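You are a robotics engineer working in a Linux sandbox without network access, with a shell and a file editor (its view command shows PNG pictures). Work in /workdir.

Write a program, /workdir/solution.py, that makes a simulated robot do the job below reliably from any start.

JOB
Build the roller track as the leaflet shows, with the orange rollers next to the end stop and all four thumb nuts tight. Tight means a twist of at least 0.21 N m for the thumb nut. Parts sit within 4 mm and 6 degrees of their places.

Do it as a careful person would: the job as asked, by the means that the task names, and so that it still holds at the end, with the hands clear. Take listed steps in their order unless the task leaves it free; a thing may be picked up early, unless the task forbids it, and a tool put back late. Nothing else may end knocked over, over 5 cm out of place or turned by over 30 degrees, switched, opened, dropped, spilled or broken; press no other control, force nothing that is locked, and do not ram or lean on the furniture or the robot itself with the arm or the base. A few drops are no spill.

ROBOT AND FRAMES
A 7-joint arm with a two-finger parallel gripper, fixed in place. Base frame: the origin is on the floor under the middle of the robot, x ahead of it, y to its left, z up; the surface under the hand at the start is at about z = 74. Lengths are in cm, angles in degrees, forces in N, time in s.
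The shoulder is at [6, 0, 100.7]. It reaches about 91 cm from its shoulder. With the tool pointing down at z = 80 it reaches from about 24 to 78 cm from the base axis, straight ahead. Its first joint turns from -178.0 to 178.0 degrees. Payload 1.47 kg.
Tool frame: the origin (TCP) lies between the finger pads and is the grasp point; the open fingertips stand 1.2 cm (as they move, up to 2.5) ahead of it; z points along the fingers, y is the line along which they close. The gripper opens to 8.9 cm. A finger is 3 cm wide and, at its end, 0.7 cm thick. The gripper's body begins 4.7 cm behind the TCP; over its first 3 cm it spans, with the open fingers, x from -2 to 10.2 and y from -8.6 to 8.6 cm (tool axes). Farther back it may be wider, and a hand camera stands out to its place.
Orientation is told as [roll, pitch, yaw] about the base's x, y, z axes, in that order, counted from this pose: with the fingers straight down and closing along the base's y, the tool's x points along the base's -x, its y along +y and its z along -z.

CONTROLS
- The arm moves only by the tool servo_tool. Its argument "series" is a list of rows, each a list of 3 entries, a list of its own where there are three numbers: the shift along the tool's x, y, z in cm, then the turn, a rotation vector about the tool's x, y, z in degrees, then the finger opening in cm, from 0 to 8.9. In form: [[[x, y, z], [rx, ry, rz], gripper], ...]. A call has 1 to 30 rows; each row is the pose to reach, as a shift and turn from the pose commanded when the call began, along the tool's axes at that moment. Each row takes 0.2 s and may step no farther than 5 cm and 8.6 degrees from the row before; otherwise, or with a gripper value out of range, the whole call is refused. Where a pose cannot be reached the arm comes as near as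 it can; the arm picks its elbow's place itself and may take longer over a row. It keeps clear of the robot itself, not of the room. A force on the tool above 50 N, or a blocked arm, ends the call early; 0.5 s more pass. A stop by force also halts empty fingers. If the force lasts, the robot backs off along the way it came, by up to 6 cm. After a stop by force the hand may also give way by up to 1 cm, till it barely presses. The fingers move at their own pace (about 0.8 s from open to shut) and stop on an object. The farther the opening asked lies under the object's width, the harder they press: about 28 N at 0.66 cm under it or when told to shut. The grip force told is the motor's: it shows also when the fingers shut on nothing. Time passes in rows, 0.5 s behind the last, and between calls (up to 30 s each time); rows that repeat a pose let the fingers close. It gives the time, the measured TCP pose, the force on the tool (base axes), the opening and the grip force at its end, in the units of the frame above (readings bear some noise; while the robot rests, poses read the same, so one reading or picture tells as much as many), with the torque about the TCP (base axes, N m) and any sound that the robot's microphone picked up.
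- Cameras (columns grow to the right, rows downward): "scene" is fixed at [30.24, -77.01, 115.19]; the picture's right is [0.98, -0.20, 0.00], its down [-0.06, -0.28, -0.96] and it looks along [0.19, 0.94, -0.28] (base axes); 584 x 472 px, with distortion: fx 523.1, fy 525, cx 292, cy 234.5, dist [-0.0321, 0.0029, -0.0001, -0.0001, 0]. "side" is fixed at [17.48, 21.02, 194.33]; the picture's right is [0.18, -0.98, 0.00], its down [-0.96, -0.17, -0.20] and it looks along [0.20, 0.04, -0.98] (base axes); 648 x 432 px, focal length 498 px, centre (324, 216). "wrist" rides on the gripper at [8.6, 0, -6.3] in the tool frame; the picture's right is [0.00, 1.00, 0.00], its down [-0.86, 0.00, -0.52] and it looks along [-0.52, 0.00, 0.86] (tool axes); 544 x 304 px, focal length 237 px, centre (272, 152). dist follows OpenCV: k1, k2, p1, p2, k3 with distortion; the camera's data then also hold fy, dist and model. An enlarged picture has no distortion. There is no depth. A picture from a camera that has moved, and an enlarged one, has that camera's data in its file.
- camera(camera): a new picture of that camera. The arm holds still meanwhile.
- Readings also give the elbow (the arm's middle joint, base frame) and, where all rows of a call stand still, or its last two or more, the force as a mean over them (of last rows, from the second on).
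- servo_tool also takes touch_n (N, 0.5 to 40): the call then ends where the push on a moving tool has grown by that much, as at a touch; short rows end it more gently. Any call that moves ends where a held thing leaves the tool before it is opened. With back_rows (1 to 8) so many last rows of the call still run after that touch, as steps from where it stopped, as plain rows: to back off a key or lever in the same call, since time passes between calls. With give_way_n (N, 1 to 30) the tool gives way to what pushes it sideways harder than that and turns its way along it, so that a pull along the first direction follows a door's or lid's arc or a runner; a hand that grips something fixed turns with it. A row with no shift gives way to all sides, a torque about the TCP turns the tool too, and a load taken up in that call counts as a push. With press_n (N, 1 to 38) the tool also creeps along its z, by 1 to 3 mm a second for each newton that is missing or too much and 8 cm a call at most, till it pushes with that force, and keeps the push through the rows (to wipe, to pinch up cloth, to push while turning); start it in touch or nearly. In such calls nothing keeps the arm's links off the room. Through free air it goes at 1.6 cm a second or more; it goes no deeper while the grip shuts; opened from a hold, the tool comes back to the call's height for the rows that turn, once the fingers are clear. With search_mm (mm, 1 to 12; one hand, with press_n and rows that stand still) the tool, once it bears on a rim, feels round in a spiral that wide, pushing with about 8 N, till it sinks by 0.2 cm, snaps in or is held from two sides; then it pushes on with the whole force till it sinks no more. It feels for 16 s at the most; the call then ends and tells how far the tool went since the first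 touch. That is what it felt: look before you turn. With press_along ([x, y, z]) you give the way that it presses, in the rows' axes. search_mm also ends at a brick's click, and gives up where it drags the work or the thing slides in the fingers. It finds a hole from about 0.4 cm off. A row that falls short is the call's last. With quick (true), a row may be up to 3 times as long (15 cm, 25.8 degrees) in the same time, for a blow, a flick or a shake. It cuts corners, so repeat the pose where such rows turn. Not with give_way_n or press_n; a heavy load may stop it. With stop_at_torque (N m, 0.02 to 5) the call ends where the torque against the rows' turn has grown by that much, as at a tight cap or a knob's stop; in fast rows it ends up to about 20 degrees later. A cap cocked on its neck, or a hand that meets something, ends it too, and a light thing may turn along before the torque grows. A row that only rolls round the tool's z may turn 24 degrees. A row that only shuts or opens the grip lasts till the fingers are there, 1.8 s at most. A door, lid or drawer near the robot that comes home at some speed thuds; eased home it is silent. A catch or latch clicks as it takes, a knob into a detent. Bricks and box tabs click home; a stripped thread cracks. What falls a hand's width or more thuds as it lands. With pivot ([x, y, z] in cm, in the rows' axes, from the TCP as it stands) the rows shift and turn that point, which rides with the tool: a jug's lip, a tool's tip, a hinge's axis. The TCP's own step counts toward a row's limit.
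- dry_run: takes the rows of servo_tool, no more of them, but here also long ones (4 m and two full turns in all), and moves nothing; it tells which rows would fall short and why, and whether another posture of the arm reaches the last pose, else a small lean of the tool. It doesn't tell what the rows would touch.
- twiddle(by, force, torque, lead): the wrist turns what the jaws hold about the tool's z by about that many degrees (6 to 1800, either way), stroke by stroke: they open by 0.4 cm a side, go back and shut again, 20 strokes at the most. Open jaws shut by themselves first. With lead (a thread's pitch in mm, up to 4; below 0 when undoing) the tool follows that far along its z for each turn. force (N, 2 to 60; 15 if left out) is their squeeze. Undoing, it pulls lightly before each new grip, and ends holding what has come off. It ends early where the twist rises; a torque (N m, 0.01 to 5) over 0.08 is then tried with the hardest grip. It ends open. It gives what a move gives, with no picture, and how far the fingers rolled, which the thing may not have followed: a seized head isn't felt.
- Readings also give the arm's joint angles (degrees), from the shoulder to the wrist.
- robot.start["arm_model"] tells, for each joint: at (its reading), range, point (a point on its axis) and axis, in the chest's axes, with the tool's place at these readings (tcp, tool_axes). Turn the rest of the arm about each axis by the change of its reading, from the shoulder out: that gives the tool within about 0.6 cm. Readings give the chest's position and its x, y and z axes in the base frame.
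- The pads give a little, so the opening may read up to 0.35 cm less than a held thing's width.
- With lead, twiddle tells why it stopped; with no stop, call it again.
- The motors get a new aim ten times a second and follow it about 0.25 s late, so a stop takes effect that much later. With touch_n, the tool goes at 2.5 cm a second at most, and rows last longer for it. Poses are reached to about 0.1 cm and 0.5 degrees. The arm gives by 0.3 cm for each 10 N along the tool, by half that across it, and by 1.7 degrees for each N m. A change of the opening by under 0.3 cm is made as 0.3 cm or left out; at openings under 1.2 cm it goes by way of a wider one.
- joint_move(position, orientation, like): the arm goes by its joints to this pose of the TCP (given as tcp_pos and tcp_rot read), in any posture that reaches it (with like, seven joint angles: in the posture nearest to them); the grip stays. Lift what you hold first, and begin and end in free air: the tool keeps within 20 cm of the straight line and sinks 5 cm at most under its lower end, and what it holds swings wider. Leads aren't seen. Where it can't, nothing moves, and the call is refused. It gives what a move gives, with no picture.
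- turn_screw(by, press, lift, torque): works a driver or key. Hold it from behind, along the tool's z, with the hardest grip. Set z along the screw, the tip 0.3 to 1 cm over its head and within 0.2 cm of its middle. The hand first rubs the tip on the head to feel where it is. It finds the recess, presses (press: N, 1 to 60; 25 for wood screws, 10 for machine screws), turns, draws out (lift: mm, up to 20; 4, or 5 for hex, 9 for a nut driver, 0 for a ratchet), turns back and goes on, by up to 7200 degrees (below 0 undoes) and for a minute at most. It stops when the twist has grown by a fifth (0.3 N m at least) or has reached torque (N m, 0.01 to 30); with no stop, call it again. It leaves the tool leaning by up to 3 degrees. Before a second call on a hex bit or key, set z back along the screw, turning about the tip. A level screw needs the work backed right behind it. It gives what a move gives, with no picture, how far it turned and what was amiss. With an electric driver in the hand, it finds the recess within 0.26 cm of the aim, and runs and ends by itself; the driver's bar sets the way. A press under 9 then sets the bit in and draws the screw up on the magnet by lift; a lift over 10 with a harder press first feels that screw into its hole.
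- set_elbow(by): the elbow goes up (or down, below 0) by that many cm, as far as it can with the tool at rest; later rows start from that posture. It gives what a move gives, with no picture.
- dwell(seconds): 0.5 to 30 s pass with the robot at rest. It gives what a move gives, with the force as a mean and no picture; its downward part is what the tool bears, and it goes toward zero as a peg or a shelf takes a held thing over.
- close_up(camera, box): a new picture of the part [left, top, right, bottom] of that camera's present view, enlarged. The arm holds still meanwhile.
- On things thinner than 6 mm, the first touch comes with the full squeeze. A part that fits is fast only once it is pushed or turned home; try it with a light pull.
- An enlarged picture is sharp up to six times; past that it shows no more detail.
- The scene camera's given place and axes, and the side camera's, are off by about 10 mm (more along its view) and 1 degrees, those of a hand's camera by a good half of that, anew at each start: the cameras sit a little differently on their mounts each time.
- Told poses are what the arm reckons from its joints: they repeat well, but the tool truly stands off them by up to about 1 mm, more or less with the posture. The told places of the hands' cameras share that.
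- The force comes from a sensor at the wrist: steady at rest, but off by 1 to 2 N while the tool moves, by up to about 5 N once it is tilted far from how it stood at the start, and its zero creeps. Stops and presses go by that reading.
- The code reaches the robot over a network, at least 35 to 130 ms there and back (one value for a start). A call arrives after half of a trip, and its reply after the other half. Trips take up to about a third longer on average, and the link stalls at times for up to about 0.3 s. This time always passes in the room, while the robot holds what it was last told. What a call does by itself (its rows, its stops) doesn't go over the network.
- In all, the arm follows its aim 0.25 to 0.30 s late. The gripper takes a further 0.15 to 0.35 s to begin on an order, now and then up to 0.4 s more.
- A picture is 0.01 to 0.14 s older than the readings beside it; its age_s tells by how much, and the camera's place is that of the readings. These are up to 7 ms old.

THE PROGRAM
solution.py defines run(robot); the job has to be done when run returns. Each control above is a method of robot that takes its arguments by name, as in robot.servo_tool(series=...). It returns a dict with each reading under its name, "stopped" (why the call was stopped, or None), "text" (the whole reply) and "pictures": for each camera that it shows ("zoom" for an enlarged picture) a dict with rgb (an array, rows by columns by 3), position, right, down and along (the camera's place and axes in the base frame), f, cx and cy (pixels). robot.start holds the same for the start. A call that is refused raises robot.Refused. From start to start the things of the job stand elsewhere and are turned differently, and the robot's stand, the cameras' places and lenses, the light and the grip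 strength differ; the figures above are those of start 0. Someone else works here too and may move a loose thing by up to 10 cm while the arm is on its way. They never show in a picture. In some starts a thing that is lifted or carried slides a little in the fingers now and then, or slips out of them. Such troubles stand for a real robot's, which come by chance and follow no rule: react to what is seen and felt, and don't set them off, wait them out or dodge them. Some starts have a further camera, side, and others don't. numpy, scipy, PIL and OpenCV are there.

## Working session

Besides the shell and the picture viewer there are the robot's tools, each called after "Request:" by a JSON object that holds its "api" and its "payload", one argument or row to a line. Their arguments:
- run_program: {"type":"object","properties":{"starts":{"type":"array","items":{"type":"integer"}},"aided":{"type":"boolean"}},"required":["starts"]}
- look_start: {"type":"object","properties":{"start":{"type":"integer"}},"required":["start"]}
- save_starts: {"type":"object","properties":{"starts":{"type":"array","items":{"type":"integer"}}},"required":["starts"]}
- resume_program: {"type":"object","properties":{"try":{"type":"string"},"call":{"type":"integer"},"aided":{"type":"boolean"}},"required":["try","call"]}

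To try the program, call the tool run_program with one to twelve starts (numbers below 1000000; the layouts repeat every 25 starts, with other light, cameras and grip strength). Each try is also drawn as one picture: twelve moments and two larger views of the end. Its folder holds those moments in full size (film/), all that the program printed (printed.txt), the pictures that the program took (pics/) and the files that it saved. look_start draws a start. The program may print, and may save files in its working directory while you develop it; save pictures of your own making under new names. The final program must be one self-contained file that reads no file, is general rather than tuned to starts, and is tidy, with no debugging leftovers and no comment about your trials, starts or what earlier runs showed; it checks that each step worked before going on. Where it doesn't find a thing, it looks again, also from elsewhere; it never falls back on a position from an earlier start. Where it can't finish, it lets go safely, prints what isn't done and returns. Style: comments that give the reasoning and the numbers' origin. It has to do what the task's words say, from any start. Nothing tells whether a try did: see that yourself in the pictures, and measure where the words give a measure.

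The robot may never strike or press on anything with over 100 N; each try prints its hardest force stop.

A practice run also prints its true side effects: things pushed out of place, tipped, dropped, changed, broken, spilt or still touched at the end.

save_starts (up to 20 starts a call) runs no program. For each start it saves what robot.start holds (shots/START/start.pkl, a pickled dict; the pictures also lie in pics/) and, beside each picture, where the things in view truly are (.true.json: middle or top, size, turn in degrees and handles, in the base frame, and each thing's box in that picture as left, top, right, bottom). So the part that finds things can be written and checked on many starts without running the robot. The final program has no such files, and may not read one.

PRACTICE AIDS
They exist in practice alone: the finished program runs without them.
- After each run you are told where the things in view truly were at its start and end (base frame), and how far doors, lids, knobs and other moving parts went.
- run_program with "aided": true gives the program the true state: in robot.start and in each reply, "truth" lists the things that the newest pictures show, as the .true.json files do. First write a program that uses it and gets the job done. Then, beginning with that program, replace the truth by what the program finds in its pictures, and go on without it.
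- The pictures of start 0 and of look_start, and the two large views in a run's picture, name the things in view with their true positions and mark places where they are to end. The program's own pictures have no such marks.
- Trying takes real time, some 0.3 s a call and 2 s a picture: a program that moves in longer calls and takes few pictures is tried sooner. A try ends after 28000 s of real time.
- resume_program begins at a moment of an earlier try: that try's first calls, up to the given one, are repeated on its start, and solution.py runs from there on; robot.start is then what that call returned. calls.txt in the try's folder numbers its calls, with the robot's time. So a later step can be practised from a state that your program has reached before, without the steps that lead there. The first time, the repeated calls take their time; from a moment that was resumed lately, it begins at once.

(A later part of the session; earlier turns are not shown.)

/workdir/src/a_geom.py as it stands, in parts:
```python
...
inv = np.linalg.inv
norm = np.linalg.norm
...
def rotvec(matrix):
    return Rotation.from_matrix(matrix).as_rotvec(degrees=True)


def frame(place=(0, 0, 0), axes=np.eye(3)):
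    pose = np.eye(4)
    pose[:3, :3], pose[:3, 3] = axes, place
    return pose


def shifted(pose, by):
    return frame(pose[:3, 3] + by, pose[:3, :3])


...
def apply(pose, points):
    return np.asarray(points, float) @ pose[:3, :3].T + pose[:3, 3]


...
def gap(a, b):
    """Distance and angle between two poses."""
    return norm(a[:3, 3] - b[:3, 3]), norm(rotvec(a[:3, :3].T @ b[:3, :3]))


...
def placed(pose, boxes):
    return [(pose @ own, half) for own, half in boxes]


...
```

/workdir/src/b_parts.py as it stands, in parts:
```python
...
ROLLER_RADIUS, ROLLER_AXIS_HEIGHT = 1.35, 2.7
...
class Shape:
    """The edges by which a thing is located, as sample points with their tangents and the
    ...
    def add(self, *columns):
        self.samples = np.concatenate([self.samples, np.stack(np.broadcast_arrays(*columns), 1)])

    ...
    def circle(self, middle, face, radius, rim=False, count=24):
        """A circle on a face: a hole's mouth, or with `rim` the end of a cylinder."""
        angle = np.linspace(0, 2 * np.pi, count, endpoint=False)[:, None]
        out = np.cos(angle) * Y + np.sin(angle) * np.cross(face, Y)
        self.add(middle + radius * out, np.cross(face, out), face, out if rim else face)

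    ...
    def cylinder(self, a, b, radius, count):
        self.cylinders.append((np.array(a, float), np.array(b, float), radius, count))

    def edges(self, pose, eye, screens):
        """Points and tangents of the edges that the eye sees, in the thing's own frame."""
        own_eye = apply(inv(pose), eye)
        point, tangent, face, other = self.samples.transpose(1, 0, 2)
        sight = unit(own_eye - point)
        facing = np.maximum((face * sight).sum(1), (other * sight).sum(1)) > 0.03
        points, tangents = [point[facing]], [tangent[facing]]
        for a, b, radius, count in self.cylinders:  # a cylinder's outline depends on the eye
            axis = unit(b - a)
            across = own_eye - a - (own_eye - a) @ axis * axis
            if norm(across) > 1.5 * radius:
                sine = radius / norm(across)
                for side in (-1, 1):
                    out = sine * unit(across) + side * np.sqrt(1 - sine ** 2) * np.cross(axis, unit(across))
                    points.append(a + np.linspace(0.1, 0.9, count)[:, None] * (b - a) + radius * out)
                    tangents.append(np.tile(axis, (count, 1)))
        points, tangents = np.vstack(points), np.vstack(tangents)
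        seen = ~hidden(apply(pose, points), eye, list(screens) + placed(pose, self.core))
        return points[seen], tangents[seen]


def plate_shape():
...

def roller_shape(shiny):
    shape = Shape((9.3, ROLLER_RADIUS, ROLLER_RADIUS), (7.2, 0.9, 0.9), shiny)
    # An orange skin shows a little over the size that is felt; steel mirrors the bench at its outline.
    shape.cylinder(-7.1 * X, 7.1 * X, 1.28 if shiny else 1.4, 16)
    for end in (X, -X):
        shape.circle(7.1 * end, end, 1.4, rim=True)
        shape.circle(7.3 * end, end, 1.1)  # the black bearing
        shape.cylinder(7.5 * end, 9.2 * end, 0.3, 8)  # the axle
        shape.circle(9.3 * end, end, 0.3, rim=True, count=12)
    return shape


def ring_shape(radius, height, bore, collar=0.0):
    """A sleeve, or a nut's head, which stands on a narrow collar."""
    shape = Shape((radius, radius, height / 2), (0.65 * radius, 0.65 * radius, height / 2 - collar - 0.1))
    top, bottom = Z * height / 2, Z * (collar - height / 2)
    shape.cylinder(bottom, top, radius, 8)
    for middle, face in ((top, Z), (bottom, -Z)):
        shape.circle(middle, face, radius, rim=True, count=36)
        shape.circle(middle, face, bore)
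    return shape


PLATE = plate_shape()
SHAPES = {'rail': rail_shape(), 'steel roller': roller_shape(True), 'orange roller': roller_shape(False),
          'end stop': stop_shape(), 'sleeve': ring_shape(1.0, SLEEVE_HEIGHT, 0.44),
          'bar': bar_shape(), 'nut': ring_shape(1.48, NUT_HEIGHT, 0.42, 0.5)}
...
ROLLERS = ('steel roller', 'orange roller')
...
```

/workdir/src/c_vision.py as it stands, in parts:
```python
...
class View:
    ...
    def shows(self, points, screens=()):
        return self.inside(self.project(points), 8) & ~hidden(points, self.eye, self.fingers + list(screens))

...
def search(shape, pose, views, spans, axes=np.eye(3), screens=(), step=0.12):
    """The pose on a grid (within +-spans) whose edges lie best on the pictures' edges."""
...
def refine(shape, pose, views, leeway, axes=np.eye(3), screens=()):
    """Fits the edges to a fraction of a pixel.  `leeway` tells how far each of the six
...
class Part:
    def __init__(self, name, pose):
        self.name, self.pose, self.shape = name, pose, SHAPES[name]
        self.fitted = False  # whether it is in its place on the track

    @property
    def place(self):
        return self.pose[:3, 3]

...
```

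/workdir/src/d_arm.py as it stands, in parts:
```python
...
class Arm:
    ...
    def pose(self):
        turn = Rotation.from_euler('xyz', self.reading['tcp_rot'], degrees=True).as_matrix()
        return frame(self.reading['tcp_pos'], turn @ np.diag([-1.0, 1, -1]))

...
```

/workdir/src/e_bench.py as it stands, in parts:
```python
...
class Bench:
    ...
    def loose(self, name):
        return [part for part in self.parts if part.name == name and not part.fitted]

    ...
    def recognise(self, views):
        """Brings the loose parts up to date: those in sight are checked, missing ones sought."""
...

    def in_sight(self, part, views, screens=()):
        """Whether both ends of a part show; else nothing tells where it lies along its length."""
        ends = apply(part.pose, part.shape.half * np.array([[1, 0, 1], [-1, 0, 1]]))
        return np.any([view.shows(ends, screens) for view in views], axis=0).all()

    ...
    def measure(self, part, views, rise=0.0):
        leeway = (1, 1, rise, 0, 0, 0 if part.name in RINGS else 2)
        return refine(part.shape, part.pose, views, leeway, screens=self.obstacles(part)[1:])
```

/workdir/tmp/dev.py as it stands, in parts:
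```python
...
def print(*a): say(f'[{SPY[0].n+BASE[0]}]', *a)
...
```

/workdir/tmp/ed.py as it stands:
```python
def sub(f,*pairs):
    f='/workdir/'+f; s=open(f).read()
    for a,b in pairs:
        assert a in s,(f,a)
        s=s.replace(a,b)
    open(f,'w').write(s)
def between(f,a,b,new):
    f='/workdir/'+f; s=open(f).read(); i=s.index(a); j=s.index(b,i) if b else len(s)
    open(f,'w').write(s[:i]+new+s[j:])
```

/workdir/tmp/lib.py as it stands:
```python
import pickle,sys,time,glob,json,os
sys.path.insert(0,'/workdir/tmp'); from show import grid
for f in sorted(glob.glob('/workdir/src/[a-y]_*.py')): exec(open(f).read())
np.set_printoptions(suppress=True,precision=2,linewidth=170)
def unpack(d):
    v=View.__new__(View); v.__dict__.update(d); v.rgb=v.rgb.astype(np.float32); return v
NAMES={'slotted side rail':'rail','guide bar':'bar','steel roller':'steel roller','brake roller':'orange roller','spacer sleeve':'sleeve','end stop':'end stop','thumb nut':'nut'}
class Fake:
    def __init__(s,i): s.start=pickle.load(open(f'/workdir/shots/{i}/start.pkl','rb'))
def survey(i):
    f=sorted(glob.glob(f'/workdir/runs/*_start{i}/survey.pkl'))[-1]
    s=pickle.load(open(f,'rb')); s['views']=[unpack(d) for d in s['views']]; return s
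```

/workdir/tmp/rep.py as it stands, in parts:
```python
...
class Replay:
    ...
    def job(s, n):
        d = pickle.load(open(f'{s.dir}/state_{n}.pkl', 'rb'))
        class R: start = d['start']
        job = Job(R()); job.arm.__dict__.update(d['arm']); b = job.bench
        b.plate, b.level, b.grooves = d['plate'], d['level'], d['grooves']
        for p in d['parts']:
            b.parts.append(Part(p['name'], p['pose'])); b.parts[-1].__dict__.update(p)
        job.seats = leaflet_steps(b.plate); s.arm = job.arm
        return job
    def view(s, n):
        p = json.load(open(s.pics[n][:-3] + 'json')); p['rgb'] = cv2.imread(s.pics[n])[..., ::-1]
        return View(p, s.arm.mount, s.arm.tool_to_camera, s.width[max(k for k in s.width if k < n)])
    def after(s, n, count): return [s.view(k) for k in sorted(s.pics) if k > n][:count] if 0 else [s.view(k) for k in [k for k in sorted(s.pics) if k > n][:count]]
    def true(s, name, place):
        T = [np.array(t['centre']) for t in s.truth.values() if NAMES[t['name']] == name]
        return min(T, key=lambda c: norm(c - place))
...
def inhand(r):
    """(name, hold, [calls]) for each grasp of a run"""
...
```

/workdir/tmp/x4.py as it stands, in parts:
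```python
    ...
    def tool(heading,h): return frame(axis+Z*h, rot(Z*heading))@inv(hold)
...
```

View /workdir/tmp/g.png

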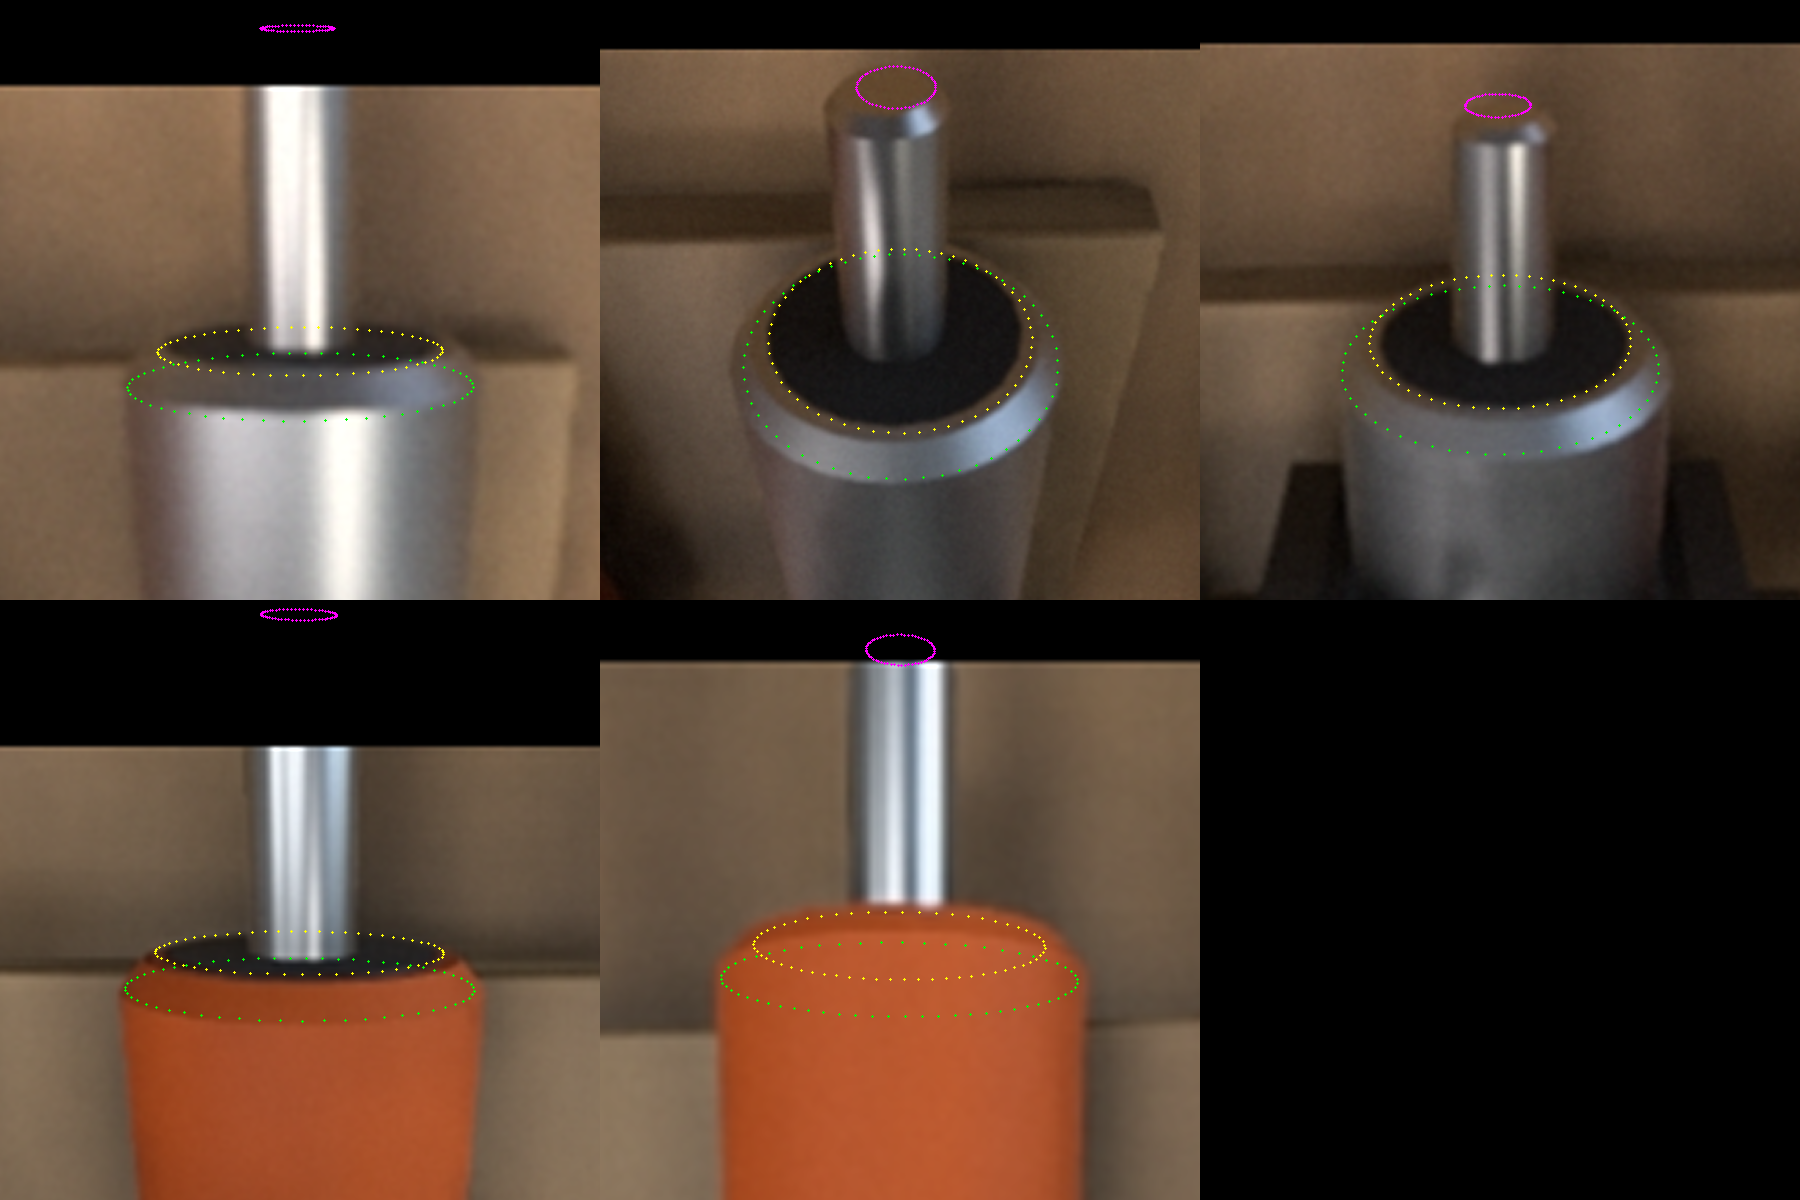

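```bash
cd /workdir; cat > tmp/t27.py <<'E'
exec(open('/workdir/tmp/rep.py').read())
from collections import defaultdict
def true_roller(shiny=False,R=1.39):
    shape = Shape((9.3, ROLLER_RADIUS, ROLLER_RADIUS), (7.2, 0.9, 0.9), shiny)
    shape.cylinder(-7.0 * X, 7.0 * X, R, 16)
    for end in (X, -X):
        shape.circle(7.0 * end, end, R, rim=True)
        shape.circle(7.25 * end, end, 1.06)
        shape.cylinder(7.5 * end, 9.1 * end, 0.4, 8)
    return shape
TR=true_roller()
res=defaultdict(list)
for run in [f'029_start{i}' for i in range(12)]+['030_start5']:
    r=Replay(run)
    if not r.states: continue
    r.job(r.states[0][1])
    for name,h,calls in inhand(r):
        if len(calls)<2: continue
        for tag,shape in ((('old',SHAPES[name]),('new',TR)) if name in ROLLERS else (('',SHAPES[name]),)):
            ds=[]
            for n in calls[:2]:
                v=r.view(n); pose=v.tool@h
                along=name!='bar'
                p,q=refine(shape,pose,[v],(0.3*along,0.1,0.3,0.5,0 if tag=='new' else 2,0.5),pose[:3,:3])
                d=inv(pose)@p; ds.append(np.r_[d[:3,3],rotvec(d[:3,:3]),q])
            res[name,tag,'first'].append(ds[0]); res[name,tag,'diff'].append(np.r_[(ds[1]-ds[0])[:6],ds[1][6]])
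for k,v in sorted(res.items()):
    v=np.array(v); print(k,len(v),'med',np.median(v,0),'p90',np.percentile(abs(v-np.median(v,0)),90,axis=0),'max',abs(v[:,:6]).max(0))
E
python3 tmp/t27.py
```

```text
('bar', '', 'diff') 6 med [ 0.    0.   -0.01 -0.   -0.1  -0.01  0.92] p90 [0.   0.01 0.03 0.   0.25 0.08 0.12] max [0.   0.02 0.05 0.   0.43 0.11]
('bar', '', 'first') 6 med [-0.   -0.03 -0.06  0.01  0.04 -0.02  0.94] p90 [0.   0.02 0.07 0.   0.35 0.16 0.06] max [0.   0.05 0.14 0.01 0.41 0.27]
('end stop', '', 'diff') 4 med [ 0.01  0.01 -0.03  0.09  0.02 -0.01  0.97] p90 [0.01 0.04 0.08 0.22 0.18 0.34 0.03] max [0.02 0.05 0.06 0.35 0.24 0.45]
('end stop', '', 'first') 4 med [-0.07 -0.02 -0.18 -0.05 -0.11 -0.02  0.93] p90 [0.06 0.03 0.05 0.15 0.25 0.08 0.02] max [0.14 0.05 0.25 0.14 0.3  0.12]
('nut', '', 'diff') 7 med [ 0.01 -0.01  0.01 -0.04 -0.18 -0.    0.92] p90 [0.1  0.01 0.05 0.43 0.21 0.   0.04] max [0.12 0.01 0.11 0.78 0.44 0.  ]
('nut', '', 'first') 7 med [-0.06 -0.02  0.   -0.26 -0.   -0.    0.9 ] p90 [0.09 0.03 0.05 0.52 0.27 0.   0.9 ] max [0.16 0.06 0.05 1.16 0.37 0.  ]
('orange roller', 'new', 'diff') 8 med [-0.    0.   -0.    0.   -0.   -0.03  0.82] p90 [0.04 0.01 0.03 0.   0.   0.14 0.1 ] max [0.09 0.01 0.03 0.   0.   0.19]
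('orange roller', 'new', 'first') 8 med [ 0.05 -0.02  0.05  0.    0.    0.04  0.81] p90 [0.07 0.03 0.13 0.   0.   0.17 0.08] max [0.12 0.05 0.15 0.   0.   0.33]
('orange roller', 'old', 'diff') 8 med [ 0.01  0.   -0.02 -0.   -0.13  0.17  0.76] p90 [0.14 0.01 0.05 0.   1.2  0.32 0.06] max [0.21 0.01 0.12 0.   2.01 0.51]
('orange roller', 'old', 'first') 8 med [-0.03 -0.02  0.    0.   -0.22 -0.02  0.83] p90 [0.1  0.03 0.13 0.   0.81 0.16 0.09] max [0.13 0.05 0.15 0.   0.89 0.25]
('rail', '', 'diff') 23 med [-0.01  0.   -0.01 -0.    0.1   0.01  0.96] p90 [0.03 0.01 0.02 0.09 0.23 0.12 0.34] max [0.25 0.12 0.09 0.14 6.88 1.28]
('rail', '', 'first') 23 med [ 0.   -0.01  0.04  0.03 -0.11 -0.03  0.95] p90 [0.09 0.04 0.07 0.09 0.48 0.21 0.27] max [0.1  0.06 0.18 0.13 0.78 0.24]
('sleeve', '', 'diff') 15 med [ 0.01 -0.    0.    0.02 -0.04 -0.    0.95] p90 [0.01 0.   0.01 0.08 0.1  0.   0.05] max [0.02 0.   0.02 0.18 0.15 0.  ]
('sleeve', '', 'first') 15 med [-0.04 -0.03  0.04 -0.01  0.05  0.    0.96] p90 [0.13 0.03 0.08 0.26 0.26 0.   0.03] max [0.13 0.06 0.14 0.32 0.33 0.  ]
('steel roller', 'new', 'diff') 26 med [-0.    0.01 -0.    0.    0.   -0.1   0.83] p90 [0.07 0.02 0.08 0.   0.   0.29 0.15] max [0.58 0.05 0.3  0.01 0.   0.6 ]
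('steel roller', 'new', 'first') 26 med [ 0.05 -0.02  0.09 -0.   -0.    0.11  0.79] p90 [0.1  0.04 0.14 0.   0.   0.45 0.15] max [0.16 0.08 0.24 0.03 0.   0.94]
('steel roller', 'old', 'diff') 26 med [ 0.01  0.    0.05 -0.   -0.19  0.19  0.87] p90 [0.17 0.07 0.46 0.01 3.66 0.6  0.12] max [0.2  0.09 0.87 0.02 5.48 1.29]
('steel roller', 'old', 'first') 26 med [ 0.02 -0.01  0.54 -0.    0.56 -0.03  0.89] p90 [0.13 0.06 0.5  0.01 1.59 0.56 0.08] max [0.62 0.09 0.89 0.01 3.54 1.21]
```

```bash
cd /workdir; cat > tmp/t28.py <<'E'
exec(open('/workdir/tmp/rep.py').read())
from collections import defaultdict
def true_roller(shiny=False,R=1.39,Ro=1.39,ra=0.4,tip=True):
    shape = Shape((9.3, ROLLER_RADIUS, ROLLER_RADIUS), (7.2, 0.9, 0.9), shiny)
    shape.cylinder(-7.0 * X, 7.0 * X, Ro, 16)
    for end in (X, -X):
        shape.circle(7.0 * end, end, R, rim=True)
        shape.circle(7.25 * end, end, 1.06)
        shape.cylinder(7.5 * end, 9.1 * end, ra, 8)
        if tip: shape.circle(9.15 * end, end, ra, rim=True, count=12)
    return shape
V={'cur':SHAPES['steel roller'],'true':true_roller(),'tint':true_roller(True,1.39,1.28,0.3),'tint2':true_roller(True,1.35,1.33,0.35)}
res=defaultdict(list)
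for run in [f'029_start{i}' for i in (0,1,2,4,5,7,9,10,11)]+['030_start5']:
    r=Replay(run); seen=set()
    for k,(name,n) in enumerate(r.states):
        if name !='steel roller': continue
        for tag,shape in V.items():
            SHAPES[name]=shape
            job=r.job(n); b=job.bench
            if not b.loose(name): continue
            known=min(b.loose(name), key=lambda part: norm(part.place - job.arm.shoulder))
            key=(tag,*np.round(known.place[:2]/3))
            if key not in seen:
                seen.add(key); views=r.after(n,5); b.parts.remove(known); true=r.true(name,known.place)
                b.recognise(views[:4]); P=[p for p in b.loose(name) if norm(p.place-true)<1.5]
                if not P: print('MISSED',tag,run,n); continue
                p=P[0]; e=(p.place-true)@p.pose[:3,:3]; res['along',tag].append(-abs(e[0])); res['across',tag].append(-abs(e[1])); res['q',tag].append(b.measure(p,views[:4])[1])
                if norm(views[4].tool[:3,3]-true)<9:
                    ph,qh=b.measure(p,views[4:]); res['qh',tag].append(qh); res['dh',tag].append(-gap(ph,p.pose)[0])
                    e=(ph[:3,3]-true)@p.pose[:3,:3]; res['h_along',tag].append(-abs(e[0])); res['h_across',tag].append(-abs(e[1]))
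            if k+1<len(r.states):
                n2=r.states[k+1][1]; j2=r.job(n2); new=[p for p in j2.bench.parts if p.fitted and not any(o.fitted and norm(o.place-p.place)<0.1 for o in b.parts)]
                if new and n2 in r.pics:
                    v=r.view(n2); ps,qs=j2.bench.measure(new[0],[v],rise=1); res['qs',tag].append(qs); res['ds',tag].append(-gap(ps,new[0].pose)[0])
                    new[0].pose=shifted(new[0].pose,j2.bench.plate[:3,0]*0.8); res['qneg',tag].append(-j2.bench.measure(new[0],[v],rise=1)[1])
for k,v in sorted(res.items()): print(k,len(v),np.sort(v)[:4],np.median(v).round(2))
E
time python3 tmp/t28.py
```

```text
MISSED cur 029_start0 154
MISSED true 029_start0 154
MISSED tint 029_start0 154
MISSED tint2 029_start0 154
MISSED cur 029_start1 97
MISSED true 029_start1 97
MISSED tint 029_start1 97
MISSED tint2 029_start1 97
MISSED true 029_start1 116
MISSED cur 029_start2 97
MISSED true 029_start2 97
MISSED tint 029_start2 97
MISSED tint2 029_start2 97
MISSED cur 029_start2 116
MISSED true 029_start2 116
MISSED tint 029_start2 116
MISSED tint2 029_start2 116
MISSED cur 029_start2 145
MISSED true 029_start2 145
MISSED tint 029_start2 145
MISSED tint2 029_start2 145
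MISSED true 029_start4 96
MISSED tint 029_start4 96
MISSED cur 029_start4 226
MISSED true 029_start4 226
MISSED tint 029_start4 226
MISSED tint2 029_start4 226
MISSED cur 029_start4 245
MISSED true 029_start4 245
MISSED tint 029_start4 245
MISSED tint2 029_start4 245
MISSED cur 029_start5 105
MISSED true 029_start5 105
MISSED tint 029_start5 105
MISSED tint2 029_start5 105
MISSED cur 029_start7 138
MISSED true 029_start7 138
MISSED tint 029_start7 138
MISSED tint2 029_start7 138
MISSED cur 029_start7 156
MISSED true 029_start7 156
MISSED tint 029_start7 156
MISSED tint2 029_start7 156
MISSED cur 029_start9 96
MISSED true 029_start9 96
MISSED tint 029_start9 96
MISSED tint2 029_start9 96
MISSED cur 029_start9 161
MISSED true 029_start9 161
MISSED tint 029_start9 161
MISSED tint2 029_start9 161
MISSED cur 029_start9 179
MISSED true 029_start9 179
MISSED tint 029_start9 179
MISSED tint2 029_start9 179
MISSED cur 029_start9 207
MISSED true 029_start9 207
MISSED tint 029_start9 207
MISSED tint2 029_start9 207
MISSED cur 029_start10 97
MISSED true 029_start10 97
MISSED tint 029_start10 97
MISSED tint2 029_start10 97
MISSED cur 029_start10 117
MISSED true 029_start10 117
MISSED tint 029_start10 117
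MISSED tint2 029_start10 117
MISSED true 030_start5 198
('across', 'cur') 12 [-0.14 -0.13 -0.11 -0.09] -0.06
('across', 'tint') 11 [-0.14 -0.11 -0.09 -0.07] -0.06
('across', 'tint2') 12 [-0.13 -0.12 -0.09 -0.09] -0.08
('across', 'true') 9 [-0.19 -0.16 -0.07 -0.06] -0.04
('along', 'cur') 12 [-0.16 -0.15 -0.13 -0.11] -0.07
('along', 'tint') 11 [-0.31 -0.25 -0.21 -0.19] -0.13
('along', 'tint2') 12 [-0.31 -0.25 -0.21 -0.19] -0.15
('along', 'true') 9 [-0.29 -0.23 -0.22 -0.17] -0.16
('dh', 'cur') 11 [-0.16 -0.07 -0.07 -0.06] -0.06
('dh', 'tint') 11 [-0.34 -0.08 -0.08 -0.07] -0.07
('dh', 'tint2') 11 [-0.33 -0.11 -0.11 -0.1 ] -0.07
('dh', 'true') 9 [-0.26 -0.17 -0.16 -0.08] -0.05
('ds', 'cur') 11 [-1.2  -0.69 -0.27 -0.16] -0.15
('ds', 'tint') 11 [-1.17 -0.33 -0.28 -0.25] -0.24
('ds', 'tint2') 11 [-0.75 -0.48 -0.38 -0.34] -0.28
('ds', 'true') 11 [-0.25 -0.22 -0.19 -0.16] -0.13
('h_across', 'cur') 11 [-0.19 -0.18 -0.12 -0.08] -0.06
('h_across', 'tint') 11 [-0.19 -0.19 -0.18 -0.11] -0.08
('h_across', 'tint2') 11 [-0.11 -0.09 -0.08 -0.05] -0.05
('h_across', 'true') 9 [-0.08 -0.05 -0.04 -0.04] -0.03
('h_along', 'cur') 11 [-0.19 -0.15 -0.14 -0.09] -0.07
('h_along', 'tint') 11 [-0.26 -0.19 -0.17 -0.16] -0.11
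('h_along', 'tint2') 11 [-0.26 -0.21 -0.19 -0.17] -0.11
('h_along', 'true') 9 [-0.26 -0.21 -0.18 -0.15] -0.13
('q', 'cur') 12 [0.63 0.72 0.78 0.79] 0.82
('q', 'tint') 11 [0.53 0.65 0.66 0.68] 0.71
('q', 'tint2') 12 [0.6  0.61 0.62 0.65] 0.66
('q', 'true') 9 [0.46 0.48 0.5  0.56] 0.57
('qh', 'cur') 11 [0.6  0.61 0.71 0.73] 0.77
('qh', 'tint') 11 [0.52 0.57 0.57 0.62] 0.66
('qh', 'tint2') 11 [0.58 0.58 0.64 0.65] 0.69
('qh', 'true') 9 [0.51 0.53 0.65 0.66] 0.68
('qneg', 'cur') 11 [-0.55 -0.54 -0.53 -0.51] -0.49
('qneg', 'tint') 11 [-0.51 -0.49 -0.49 -0.48] -0.45
('qneg', 'tint2') 11 [-0.55 -0.53 -0.53 -0.51] -0.47
('qneg', 'true') 11 [-0.44 -0.43 -0.41 -0.41] -0.37
('qs', 'cur') 11 [0.54 0.58 0.68 0.71] 0.73
('qs', 'tint') 11 [0.51 0.58 0.62 0.67] 0.73
('qs', 'tint2') 11 [0.6  0.68 0.77 0.87] 0.91
('qs', 'true') 11 [0.62 0.63 0.69 0.71] 0.75
real	3m59.708s
user	3m56.096s
sys	0m4.457s
```

```bash
cd /workdir; grep -n "#29[0-9] \|#30[0-9] " runs/030_start5/log.txt | cut -c1-330; grep "#12[3-9] \|#13[0-4] " runs/030_start5/log.txt | cut -c1-330
```

```text
190:  #291 t633 servo 4  p[-6.92  0.94  7.56] F[0.0, 0.2, -1.4] M[-0.03, 0.03, 0.02] w2.81 g27.7 J[0, 56, -3, 54, 1, 94, -3] 
191:  #292 t636 servo 18 {'touch_n': 5} p[-6.94  0.87  5.99] F[0.2, 0.1, 0.4] M[0.0, 0.14, 0.0] w2.75 g28.5 J[0, 57, -3, 55, 1, 93, -3] stopped in row 10: the force on the tool changed by as much as was asked
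192:  #293 t638 servo 5 {'press_n': 7} p[-6.94  0.88  5.98] F[-4.5, 0.6, 4.8] M[-0.01, 0.16, 0.03] w2.75 g28.2 J[0, 57, -3, 55, 1, 93, -3] 
194:  #295 t642 servo 5 {'press_n': 9, 'search_mm': 4} p[-6.93  0.75  4.74] F[0.2, 0.8, 0.1] M[-0.07, -0.08, 0.06] w2.75 g27.8 J[0, 59, -3, 54, 1, 93, -3] the tool went since the first touch: [-0.14, -0.01, -1.25]|stopped in row 5: it sank and bears again, or is held from two sides
195:  #296 t643 servo 5 {'touch_n': 5} p[-6.94  0.78  4.63] F[0.3, 1.0, -1.4] M[-0.11, 0.07, 0.09] w2.75 g27.7 J[-1, 68, -3, 38, 1, 104, -2] stopped in row 3: the force on the tool changed by as much as was asked
198:  #298 t645 servo 4  p[-6.94  0.71  4.66] F[0.1, 0.2, 0.0] M[-0.05, 0.06, 0.03] w3.28 g0.0 J[-1, 70, -3, 36, 1, 106, -3] 
199:  #299 t646 servo 6  p[-6.94  1.02  5.36] F[0.2, 0.2, -0.1] M[-0.03, 0.11, 0.04] w3.28 g0.2 J[-1, 73, -3, 28, 1, 110, -2] out of reach, approached as far as the arm can: row 1 (row 1: the arm is stretched; short by 0.5 cm and 0.0 degrees)
200:  #300 t647 servo 6  p[-6.92  1.1   5.64] F[0.0, 0.0, 0.0] M[-0.02, 0.05, 0.0] w3.28 g0.0 J[-1, 75, -2, 24, 1, 112, -2] out of reach, approached as far as the arm can: row 1 (row 1: the arm is stretched; short by 0.9 cm and 0.0 degrees)
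202:  #301 t648 servo 4  p[-6.92  1.11  5.65] F[0.0, 0.2, -0.1] M[-0.04, 0.06, 0.02] w3.89 g0.0 J[-1, 75, -2, 24, 1, 112, -2] 
203:  #302 t649 servo 5  p[-6.93  1.1   5.88] F[0.2, 0.5, 0.0] M[-0.07, 0.09, 0.05] w3.89 g0.0 J[-1, 75, -2, 24, 1, 112, -2] out of reach, approached as far as the arm can: row 1 (row 1: the arm is stretched; short by 1.3 cm and 0.0 degrees)
204:  #303 t650 servo 5  p[-6.94  1.1   5.98] F[0.2, 0.1, -0.3] M[-0.03, 0.12, 0.02] w3.89 g0.0 J[-1, 74, -3, 26, 1, 111, -2] out of reach, approached as far as the arm can: row 1 (row 1: the arm is stretched; short by 1.3 cm and 0.0 degrees)
206:  #304 t652 servo 4  p[-6.94  1.1   5.98] F[0.1, 0.4, -0.4] M[-0.06, 0.1, 0.05] w4.47 g0.2 J[-1, 74, -2, 26, 1, 111, -2] 
207:  #305 t653 servo 6  p[-6.93  1.1   6.3 ] F[-0.1, 0.5, 0.3] M[-0.08, 0.01, 0.04] w4.47 g0.1 J[-1, 73, -2, 27, 1, 111, -2] out of reach, approached as far as the arm can: row 1 (row 1: the arm is stretched; short by 0.8 cm and 0.0 degrees)
208:  #306 t654 servo 5  p[-6.92  1.08  6.44] F[0.2, 0.2, 0.1] M[-0.04, 0.07, 0.03] w4.47 g0.0 J[-1, 73, -2, 26, 1, 111, -2] out of reach, approached as far as the arm can: row 1 (row 1: the arm is stretched; short by 1.2 cm and 0.0 degrees)
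  #123 t238 servo 30  p[-11.46   0.07   7.11] F[0.0, 0.0, -1.3] M[0.0, 0.01, 0.0] w2.73 g27.5 J[2, 30, 1, 101, -1, 49, 3] 
  #125 t240 servo 4  p[-11.49  -0.05   6.66] F[-0.2, -0.2, -1.3] M[0.03, -0.04, -0.01] w2.73 g27.8 J[2, 32, 1, 98, -1, 52, 3] 
  #126 t244 servo 18 {'touch_n': 5} p[-11.51  -0.02   4.28] F[-0.8, -0.2, 0.8] M[0.0, -0.22, -0.01] w2.73 g27.8 J[2, 34, 1, 100, 0, 48, 3] stopped in row 16: the force on the tool changed by as much as was asked
  #127 t245 servo 5 {'press_n': 7} p[-11.54  -0.04   4.27] F[-2.0, -0.5, 6.3] M[-0.01, -0.38, 0.03] w2.73 g27.9 J[2, 34, 1, 99, -1, 49, 4] 
  #129 t262 servo 5 {'press_n': 9, 'search_mm': 4} p[-11.6    0.15   4.16] F[0.7, -5.0, 3.8] M[-0.05, -0.05, -0.72] w2.75 g28.0 J[2, 35, 1, 98, -1, 50, 3] the tool went since the first touch: [0.16, 0.09, -0.12]
  #130 t264 servo 6 {'touch_n': 5} p[-11.65   0.14   4.16] F[-1.0, -0.6, 0.7] M[-0.04, -0.22, -0.07] w2.73 g28.1 J[2, 36, 1, 97, 0, 52, 3] stopped in row 4: the force on the tool changed by as much as was asked
  #131 t265 servo 5 {'press_n': 7} p[-11.66   0.25   4.16] F[-0.6, 0.2, 6.2] M[-0.1, 0.38, -0.02] w2.73 g27.9 J[2, 36, 1, 97, 0, 51, 3] 
  #133 t282 servo 5 {'press_n': 9, 'search_mm': 4} p[-11.53  -0.05   4.06] F[-2.2, -2.6, 8.3] M[-0.07, -0.23, -0.47] w2.73 g27.4 J[1, 34, 2, 100, 0, 48, 1] the tool went since the first touch: [-0.29, -0.12, -0.11]
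  #134 t285 servo 8 {'give_way_n': 4} p[-11.73   0.24   6.01] F[0.0, -0.3, -1.1] M[0.05, -0.01, 0.02] w2.73 g28.5 J[1, 31, 2, 102, -1, 46, 1] 
```

```bash
cd /workdir; cp -r src tmp/src_030; python3 - <<'E'
exec(open('/workdir/tmp/ed.py').read())
between('src/b_parts.py','def roller_shape(shiny):','def ring_shape','''def roller_shape(shiny=False):
    """Bright steel mirrors the wood along its outline, so on the bench it looks slimmer."""
    shape = Shape((9.3, ROLLER_RADIUS, ROLLER_RADIUS), (7.2, 0.9, 0.9), shiny)
    mirrored = 0.1 * shiny
    shape.cylinder(-7.05 * X, 7.05 * X, 1.39 - mirrored, 16)
    for end in (X, -X):
        shape.circle(7.05 * end, end, 1.39, rim=True)
        shape.circle(7.3 * end, end, 1.06)  # the black bearing
        shape.cylinder(7.5 * end, 9.15 * end, 0.4 - mirrored, 8)  # the axle
        shape.circle(9.25 * end, end, 0.4 - mirrored, rim=True, count=12)
    return shape


''')
sub('src/b_parts.py',("""'steel roller': roller_shape(True), 'orange roller': roller_shape(False),""","""'steel roller': roller_shape(), 'orange roller': roller_shape(),"""),
("PLATE = plate_shape()\n","PLATE, STEEL_ON_WOOD = plate_shape(), roller_shape(shiny=True)\n"),
("""    def edges(self, pose, eye, screens):
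        \"\"\"Points and""","""    def include(self, other, pose):
        point, *directions = other.samples.transpose(1, 0, 2)
        self.add(apply(pose, point), *(np.array(directions) @ pose[:3, :3].T))
        self.cylinders += [(apply(pose, a), apply(pose, b), *rest) for a, b, *rest in other.cylinders]
        self.core += placed(pose, other.core)

    def edges(self, pose, eye, screens):
        \"\"\"Points and"""))
sub('src/c_vision.py',("""        self.name, self.pose, self.shape = name, pose, SHAPES[name]
        self.fitted = False  # whether it is in its place on the track
""","""        self.name, self.pose = name, pose
        self.fitted = False  # whether it is in its place on the track

    @property
    def shape(self):
        return STEEL_ON_WOOD if self.name == 'steel roller' and not self.fitted else SHAPES[self.name]
"""))
E
sed -i "s/^V=.*/V={'cur':STEEL_ON_WOOD}/; s/            SHAPES\[name\]=shape/            pass/" tmp/t28.py
sed -i "s/            b.parts.append(Part(p\['name'\], p\['pose'\]))/            b.parts.append(Part(p['name'], p['pose']))/" tmp/rep.py
sed -i "s/^    def in_sight(self, part, views, screens=()):/&/" src/e_bench.py
sed -i "s/^res=defaultdict(list)/res=defaultdict(list); Bench.in_sight=lambda *a: True/" tmp/t28.py
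time python3 tmp/t28.py
```

```text
('across', 'cur') 28 [-0.15 -0.13 -0.13 -0.12] -0.06
('along', 'cur') 28 [-0.22 -0.19 -0.18 -0.15] -0.08
('dh', 'cur') 24 [-0.16 -0.13 -0.12 -0.11] -0.06
('ds', 'cur') 21 [-0.22 -0.2  -0.2  -0.2 ] -0.15
('h_across', 'cur') 24 [-0.17 -0.13 -0.13 -0.12] -0.06
('h_along', 'cur') 24 [-0.21 -0.2  -0.19 -0.16] -0.06
('q', 'cur') 28 [0.5  0.56 0.6  0.65] 0.74
('qh', 'cur') 24 [0.57 0.58 0.6  0.62] 0.72
('qneg', 'cur') 21 [-0.53 -0.5  -0.5  -0.43] -0.4
('qs', 'cur') 21 [0.62 0.66 0.67 0.68] 0.81
real	2m12.460s
user	2m10.984s
sys	0m2.515s
```

```bash
cd /workdir; python3 - <<'E'
s=open('/workdir/tmp/t28.py').read()
s=s.replace("V={'cur':STEEL_ON_WOOD}","""def old_shape():
    shape = Shape((9.3, ROLLER_RADIUS, ROLLER_RADIUS), (7.2, 0.9, 0.9), True)
    shape.cylinder(-7.1 * X, 7.1 * X, 1.28, 16)
    for end in (X, -X):
        shape.circle(7.1 * end, end, 1.4, rim=True)
        shape.circle(7.3 * end, end, 1.1)
        shape.cylinder(7.5 * end, 9.2 * end, 0.3, 8)
        shape.circle(9.3 * end, end, 0.3, rim=True, count=12)
    return shape
STEEL_ON_WOOD=old_shape()
V={'old':STEEL_ON_WOOD}""")
open('/workdir/tmp/t29.py','w').write(s)
E
python3 tmp/t29.py
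```

```text
('across', 'old') 28 [-0.15 -0.14 -0.13 -0.13] -0.06
('along', 'old') 28 [-0.18 -0.17 -0.16 -0.15] -0.07
('dh', 'old') 24 [-0.16 -0.16 -0.12 -0.11] -0.06
('ds', 'old') 21 [-0.22 -0.2  -0.2  -0.2 ] -0.15
('h_across', 'old') 24 [-0.19 -0.18 -0.15 -0.14] -0.06
('h_along', 'old') 24 [-0.19 -0.18 -0.15 -0.14] -0.07
('q', 'old') 28 [0.61 0.63 0.65 0.7 ] 0.79
('qh', 'old') 24 [0.6  0.61 0.63 0.65] 0.77
('qneg', 'old') 21 [-0.53 -0.5  -0.5  -0.43] -0.4
('qs', 'old') 21 [0.62 0.66 0.67 0.68] 0.81
```

```bash
cd /workdir; python3 - <<'E'
exec(open('/workdir/tmp/ed.py').read())
between('src/b_parts.py','    shape.cylinder(-7.05 * X','    return shape\n\n\ndef ring_shape','''    shape.cylinder(-7.1 * X, 7.1 * X, 1.39 - mirrored, 16)
    for end in (X, -X):
        shape.circle(7.1 * end, end, 1.39, rim=True)
        shape.circle(7.3 * end, end, 1.08)  # the black bearing
        shape.cylinder(7.5 * end, 9.2 * end, 0.4 - mirrored, 8)  # the axle
        shape.circle(9.3 * end, end, 0.4 - mirrored, rim=True, count=12)
''')
E
cat > tmp/t30.py <<'E'
exec(open('/workdir/tmp/rep.py').read())
from collections import defaultdict
def variant(rim,R,rb,tip):
    shape = Shape((9.3, ROLLER_RADIUS, ROLLER_RADIUS), (7.2, 0.9, 0.9))
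    shape.cylinder(-7.0 * X, 7.0 * X, R, 16)
    for end in (X, -X):
        shape.circle(rim * end, end, R, rim=True)
        shape.circle(7.3 * end, end, rb)
        shape.cylinder(7.5 * end, 9.1 * end, 0.4, 8)
        if tip: shape.circle(tip * end, end, 0.4, rim=True, count=12)
    return shape
V={'src':SHAPES['orange roller'],'7.05':variant(7.05,1.39,1.06,9.2),'7.05nt':variant(7.05,1.39,1.06,0)}
res=defaultdict(list)
def sight(shape,pose,v,q0,wide):
    axes=pose[:3,:3]; lee=(0.3,0.1,0.3,0,0,0.5)
    fit=refine(shape,pose,[v],lee,axes)
    if wide:
        p=search(shape,pose,[v],(0.9,0,1.2,0,0,0),axes,step=0.1)
        w=refine(shape,p,[v],lee,axes)
        if w[1]>fit[1]+0.05: fit=w
    return fit
for run in [f'029_start{i}' for i in range(12)]+['030_start5']:
    r=Replay(run)
    if not r.states: continue
    r.job(r.states[0][1])
    for name,h,calls in inhand(r):
        if len(calls)<2 or name not in ROLLERS: continue
        vs=[r.view(n) for n in calls[:2]]
        for tag,shape in V.items():
            def dev(v,off,wide):
                pose=v.tool@h; p,q=sight(shape,pose@frame(off),v,0,wide); d=inv(pose)@p; return np.r_[d[:3,3],q]
            a=dev(vs[0],(0,0,0),False); b=dev(vs[1],(0,0,0),True); c=dev(vs[1],(0,0,0.7),True); e=dev(vs[1],(0,0,0.4),False)
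            res[name,tag,'first'].append(a); res[name,tag,'diff'].append(np.r_[(b-a)[:3],b[3]]); res[name,tag,'slid'].append(np.r_[(c-a)[:3],c[3]]); res[name,tag,'slid.4'].append(np.r_[(e-a)[:3],e[3]])
            if tag=='src' and max(norm((b-a)[:3]),norm((c-a)[:3]))>0.2: print(run,calls,a,b,c, np.degrees(np.arcsin(inv(h)[2,0])).round())
for k,v in sorted(res.items()):
    v=np.array(v); print(k,len(v),'med',np.median(v,0),'p90',np.percentile(abs(v-np.median(v,0)),90,axis=0),'max',abs(v[:,:3]).max(0),'qmin',v[:,3].min().round(2))
E
python3 tmp/t30.py
```

```text
029_start0 [165, 167] [-0.05 -0.04  0.05  0.67] [-0.05 -0.04  0.08  0.83] [ 0.15 -0.04  0.11  0.88] 10.0
029_start0 [201, 203] [-0.08 -0.05  0.05  0.83] [ 0.16 -0.05  0.07  0.8 ] [ 0.16 -0.05  0.07  0.8 ] 5.0
029_start2 [174, 177] [-0.07  0.03 -0.02  0.7 ] [-0.03  0.04  0.01  0.69] [-0.97  0.03  0.03  0.68] 15.0
029_start7 [167, 169] [-0.08 -0.02  0.16  0.84] [ 0.14 -0.02  0.14  0.85] [ 0.14 -0.02  0.15  0.85] 10.0
030_start5 [209, 213, 217, 220] [-0.04 -0.03  0.09  0.55] [-0.03 -0.02  0.29  0.77] [-0.03 -0.02  0.29  0.79] 5.0
030_start5 [266, 268, 271] [ 0.06 -0.03  0.12  0.8 ] [-0.68  0.   -0.26  0.64] [-1.54  0.01 -0.35  0.64] -0.0
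('orange roller', '7.05', 'diff') 8 med [-0.    0.   -0.    0.82] p90 [0.18 0.   0.02 0.1 ] max [0.24 0.   0.02] qmin 0.63
('orange roller', '7.05', 'first') 8 med [-0.   -0.02  0.06  0.84] p90 [0.11 0.03 0.13 0.07] max [0.17 0.05 0.14] qmin 0.75
('orange roller', '7.05', 'slid') 8 med [-0.    0.   -0.    0.82] p90 [0.18 0.01 0.03 0.09] max [0.24 0.   0.04] qmin 0.64
('orange roller', '7.05', 'slid.4') 8 med [-0.    0.    0.    0.82] p90 [0.05 0.01 0.03 0.14] max [0.14 0.01 0.04] qmin 0.64
('orange roller', '7.05nt', 'diff') 8 med [-0.    0.   -0.    0.82] p90 [0.18 0.   0.02 0.1 ] max [0.24 0.   0.02] qmin 0.63
('orange roller', '7.05nt', 'first') 8 med [-0.   -0.02  0.06  0.84] p90 [0.11 0.03 0.13 0.07] max [0.17 0.05 0.14] qmin 0.75
('orange roller', '7.05nt', 'slid') 8 med [-0.    0.   -0.    0.82] p90 [0.18 0.01 0.03 0.09] max [0.24 0.   0.04] qmin 0.64
('orange roller', '7.05nt', 'slid.4') 8 med [-0.    0.    0.    0.82] p90 [0.05 0.01 0.03 0.14] max [0.14 0.01 0.04] qmin 0.64
('orange roller', 'src', 'diff') 8 med [ 0.   -0.   -0.01  0.78] p90 [0.17 0.01 0.04 0.08] max [0.24 0.01 0.03] qmin 0.65
('orange roller', 'src', 'first') 8 med [-0.05 -0.02  0.06  0.83] p90 [0.12 0.03 0.13 0.06] max [0.12 0.05 0.17] qmin 0.76
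('orange roller', 'src', 'slid') 8 med [ 0.01 -0.   -0.01  0.79] p90 [0.18 0.01 0.04 0.08] max [0.24 0.01 0.05] qmin 0.66
('orange roller', 'src', 'slid.4') 8 med [ 0.   -0.   -0.01  0.75] p90 [0.05 0.01 0.05 0.09] max [0.14 0.01 0.05] qmin 0.65
('steel roller', '7.05', 'diff') 26 med [-0.    0.01 -0.    0.81] p90 [0.18 0.02 0.07 0.13] max [0.87 0.02 0.47] qmin 0.65
('steel roller', '7.05', 'first') 26 med [ 0.02 -0.02  0.09  0.79] p90 [0.1  0.04 0.15 0.1 ] max [0.18 0.05 0.25] qmin 0.56
('steel roller', '7.05', 'slid') 26 med [-0.    0.01  0.    0.81] p90 [0.14 0.02 0.07 0.12] max [1.49 0.03 0.41] qmin 0.57
('steel roller', '7.05', 'slid.4') 26 med [-0.01  0.01  0.    0.79] p90 [0.2  0.02 0.08 0.16] max [0.77 0.03 0.41] qmin 0.27
('steel roller', '7.05nt', 'diff') 26 med [-0.    0.01 -0.    0.82] p90 [0.18 0.01 0.06 0.13] max [0.59 0.02 0.31] qmin 0.6
('steel roller', '7.05nt', 'first') 26 med [ 0.02 -0.02  0.1   0.78] p90 [0.09 0.04 0.15 0.1 ] max [0.18 0.05 0.25] qmin 0.56
('steel roller', '7.05nt', 'slid') 26 med [-0.    0.01  0.    0.83] p90 [0.14 0.01 0.06 0.12] max [1.49 0.03 0.41] qmin 0.57
('steel roller', '7.05nt', 'slid.4') 26 med [-0.01  0.01  0.    0.79] p90 [0.15 0.02 0.08 0.15] max [0.59 0.02 0.31] qmin 0.27
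('steel roller', 'src', 'diff') 26 med [-0.01  0.01 -0.01  0.78] p90 [0.06 0.01 0.08 0.12] max [0.74 0.03 0.38] qmin 0.64
('steel roller', 'src', 'first') 26 med [ 0.   -0.03  0.11  0.74] p90 [0.08 0.04 0.13 0.11] max [0.13 0.05 0.24] qmin 0.55
('steel roller', 'src', 'slid') 26 med [-0.01  0.01  0.    0.79] p90 [0.23 0.01 0.09 0.11] max [1.6  0.03 0.47] qmin 0.64
('steel roller', 'src', 'slid.4') 26 med [-0.01  0.01 -0.    0.78] p90 [0.17 0.01 0.09 0.14] max [0.75 0.02 0.38] qmin 0.58
```

```bash
cd /workdir; python3 - <<'E'
s=open('/workdir/tmp/t30.py').read()
s=s.replace("shape.circle(7.3 * end, end, rb)","shape.circle(7.3 * end, end, rb, rim=True)")
s=s.replace("V={'src':SHAPES['orange roller'],'7.05':variant(7.05,1.39,1.06,9.2),'7.05nt':variant(7.05,1.39,1.06,0)}","V={'src':variant(7.1,1.39,1.1,9.3),'7.05':variant(7.05,1.39,1.08,9.25)}")
s=s.replace("lee=(0.3,0.1,0.3,0,0,0.5)","lee=(0.1*v.shows(apply(pose,[[7.6,0,1.2]]))[0],0.1,0.3,0,0,0.5)").replace("(0.9,0,1.2,0,0,0)","(0,0,1.2,0,0,0)").replace("+0.05","+0.08")
open('/workdir/tmp/t30.py','w').write(s)
E
python3 tmp/t30.py
```

```text
030_start5 [209, 213, 217, 220] [-0.04 -0.03  0.1   0.51] [-0.02 -0.02  0.29  0.78] [-0.02 -0.03  0.3   0.79] 5.0
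('orange roller', '7.05', 'diff') 8 med [-0.  -0.   0.   0.8] p90 [0.06 0.01 0.03 0.09] max [0.17 0.01 0.04] qmin 0.7
('orange roller', '7.05', 'first') 8 med [-0.03 -0.02  0.05  0.82] p90 [0.07 0.03 0.12 0.08] max [0.07 0.05 0.14] qmin 0.7
('orange roller', '7.05', 'slid') 8 med [-0.  -0.   0.   0.8] p90 [0.06 0.01 0.03 0.08] max [0.17 0.01 0.04] qmin 0.7
('orange roller', '7.05', 'slid.4') 8 med [-0.   -0.    0.    0.81] p90 [0.06 0.01 0.03 0.09] max [0.17 0.01 0.05] qmin 0.7
('orange roller', 'src', 'diff') 8 med [ 0.01 -0.   -0.01  0.77] p90 [0.01 0.01 0.05 0.07] max [0.02 0.01 0.04] qmin 0.65
('orange roller', 'src', 'first') 8 med [-0.03 -0.02  0.07  0.84] p90 [0.11 0.03 0.13 0.05] max [0.15 0.05 0.17] qmin 0.78
('orange roller', 'src', 'slid') 8 med [ 0.01 -0.   -0.01  0.77] p90 [0.01 0.01 0.04 0.07] max [0.02 0.01 0.04] qmin 0.65
('orange roller', 'src', 'slid.4') 8 med [ 0.01 -0.   -0.01  0.76] p90 [0.01 0.01 0.06 0.04] max [0.02 0.01 0.05] qmin 0.72
('steel roller', '7.05', 'diff') 26 med [-0.    0.01  0.    0.8 ] p90 [0.04 0.01 0.08 0.14] max [0.14 0.05 0.16] qmin 0.51
('steel roller', '7.05', 'first') 26 med [ 0.   -0.03  0.1   0.75] p90 [0.09 0.04 0.13 0.11] max [0.12 0.05 0.23] qmin 0.59
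('steel roller', '7.05', 'slid') 26 med [-0.    0.01  0.    0.8 ] p90 [0.04 0.01 0.08 0.14] max [0.14 0.13 0.56] qmin 0.44
('steel roller', '7.05', 'slid.4') 26 med [-0.    0.01  0.    0.79] p90 [0.11 0.02 0.08 0.22] max [0.28 0.05 0.31] qmin 0.32
('steel roller', 'src', 'diff') 26 med [-0.01  0.01  0.    0.76] p90 [0.04 0.02 0.06 0.15] max [0.1  0.05 0.19] qmin 0.53
('steel roller', 'src', 'first') 26 med [-0.   -0.02  0.11  0.7 ] p90 [0.07 0.04 0.12 0.1 ] max [0.08 0.05 0.26] qmin 0.51
('steel roller', 'src', 'slid') 26 med [-0.01  0.01  0.    0.78] p90 [0.04 0.02 0.07 0.12] max [0.1  0.05 0.2 ] qmin 0.53
('steel roller', 'src', 'slid.4') 26 med [-0.01  0.01  0.01  0.77] p90 [0.04 0.02 0.08 0.21] max [0.24 0.02 0.28] qmin 0.35
```

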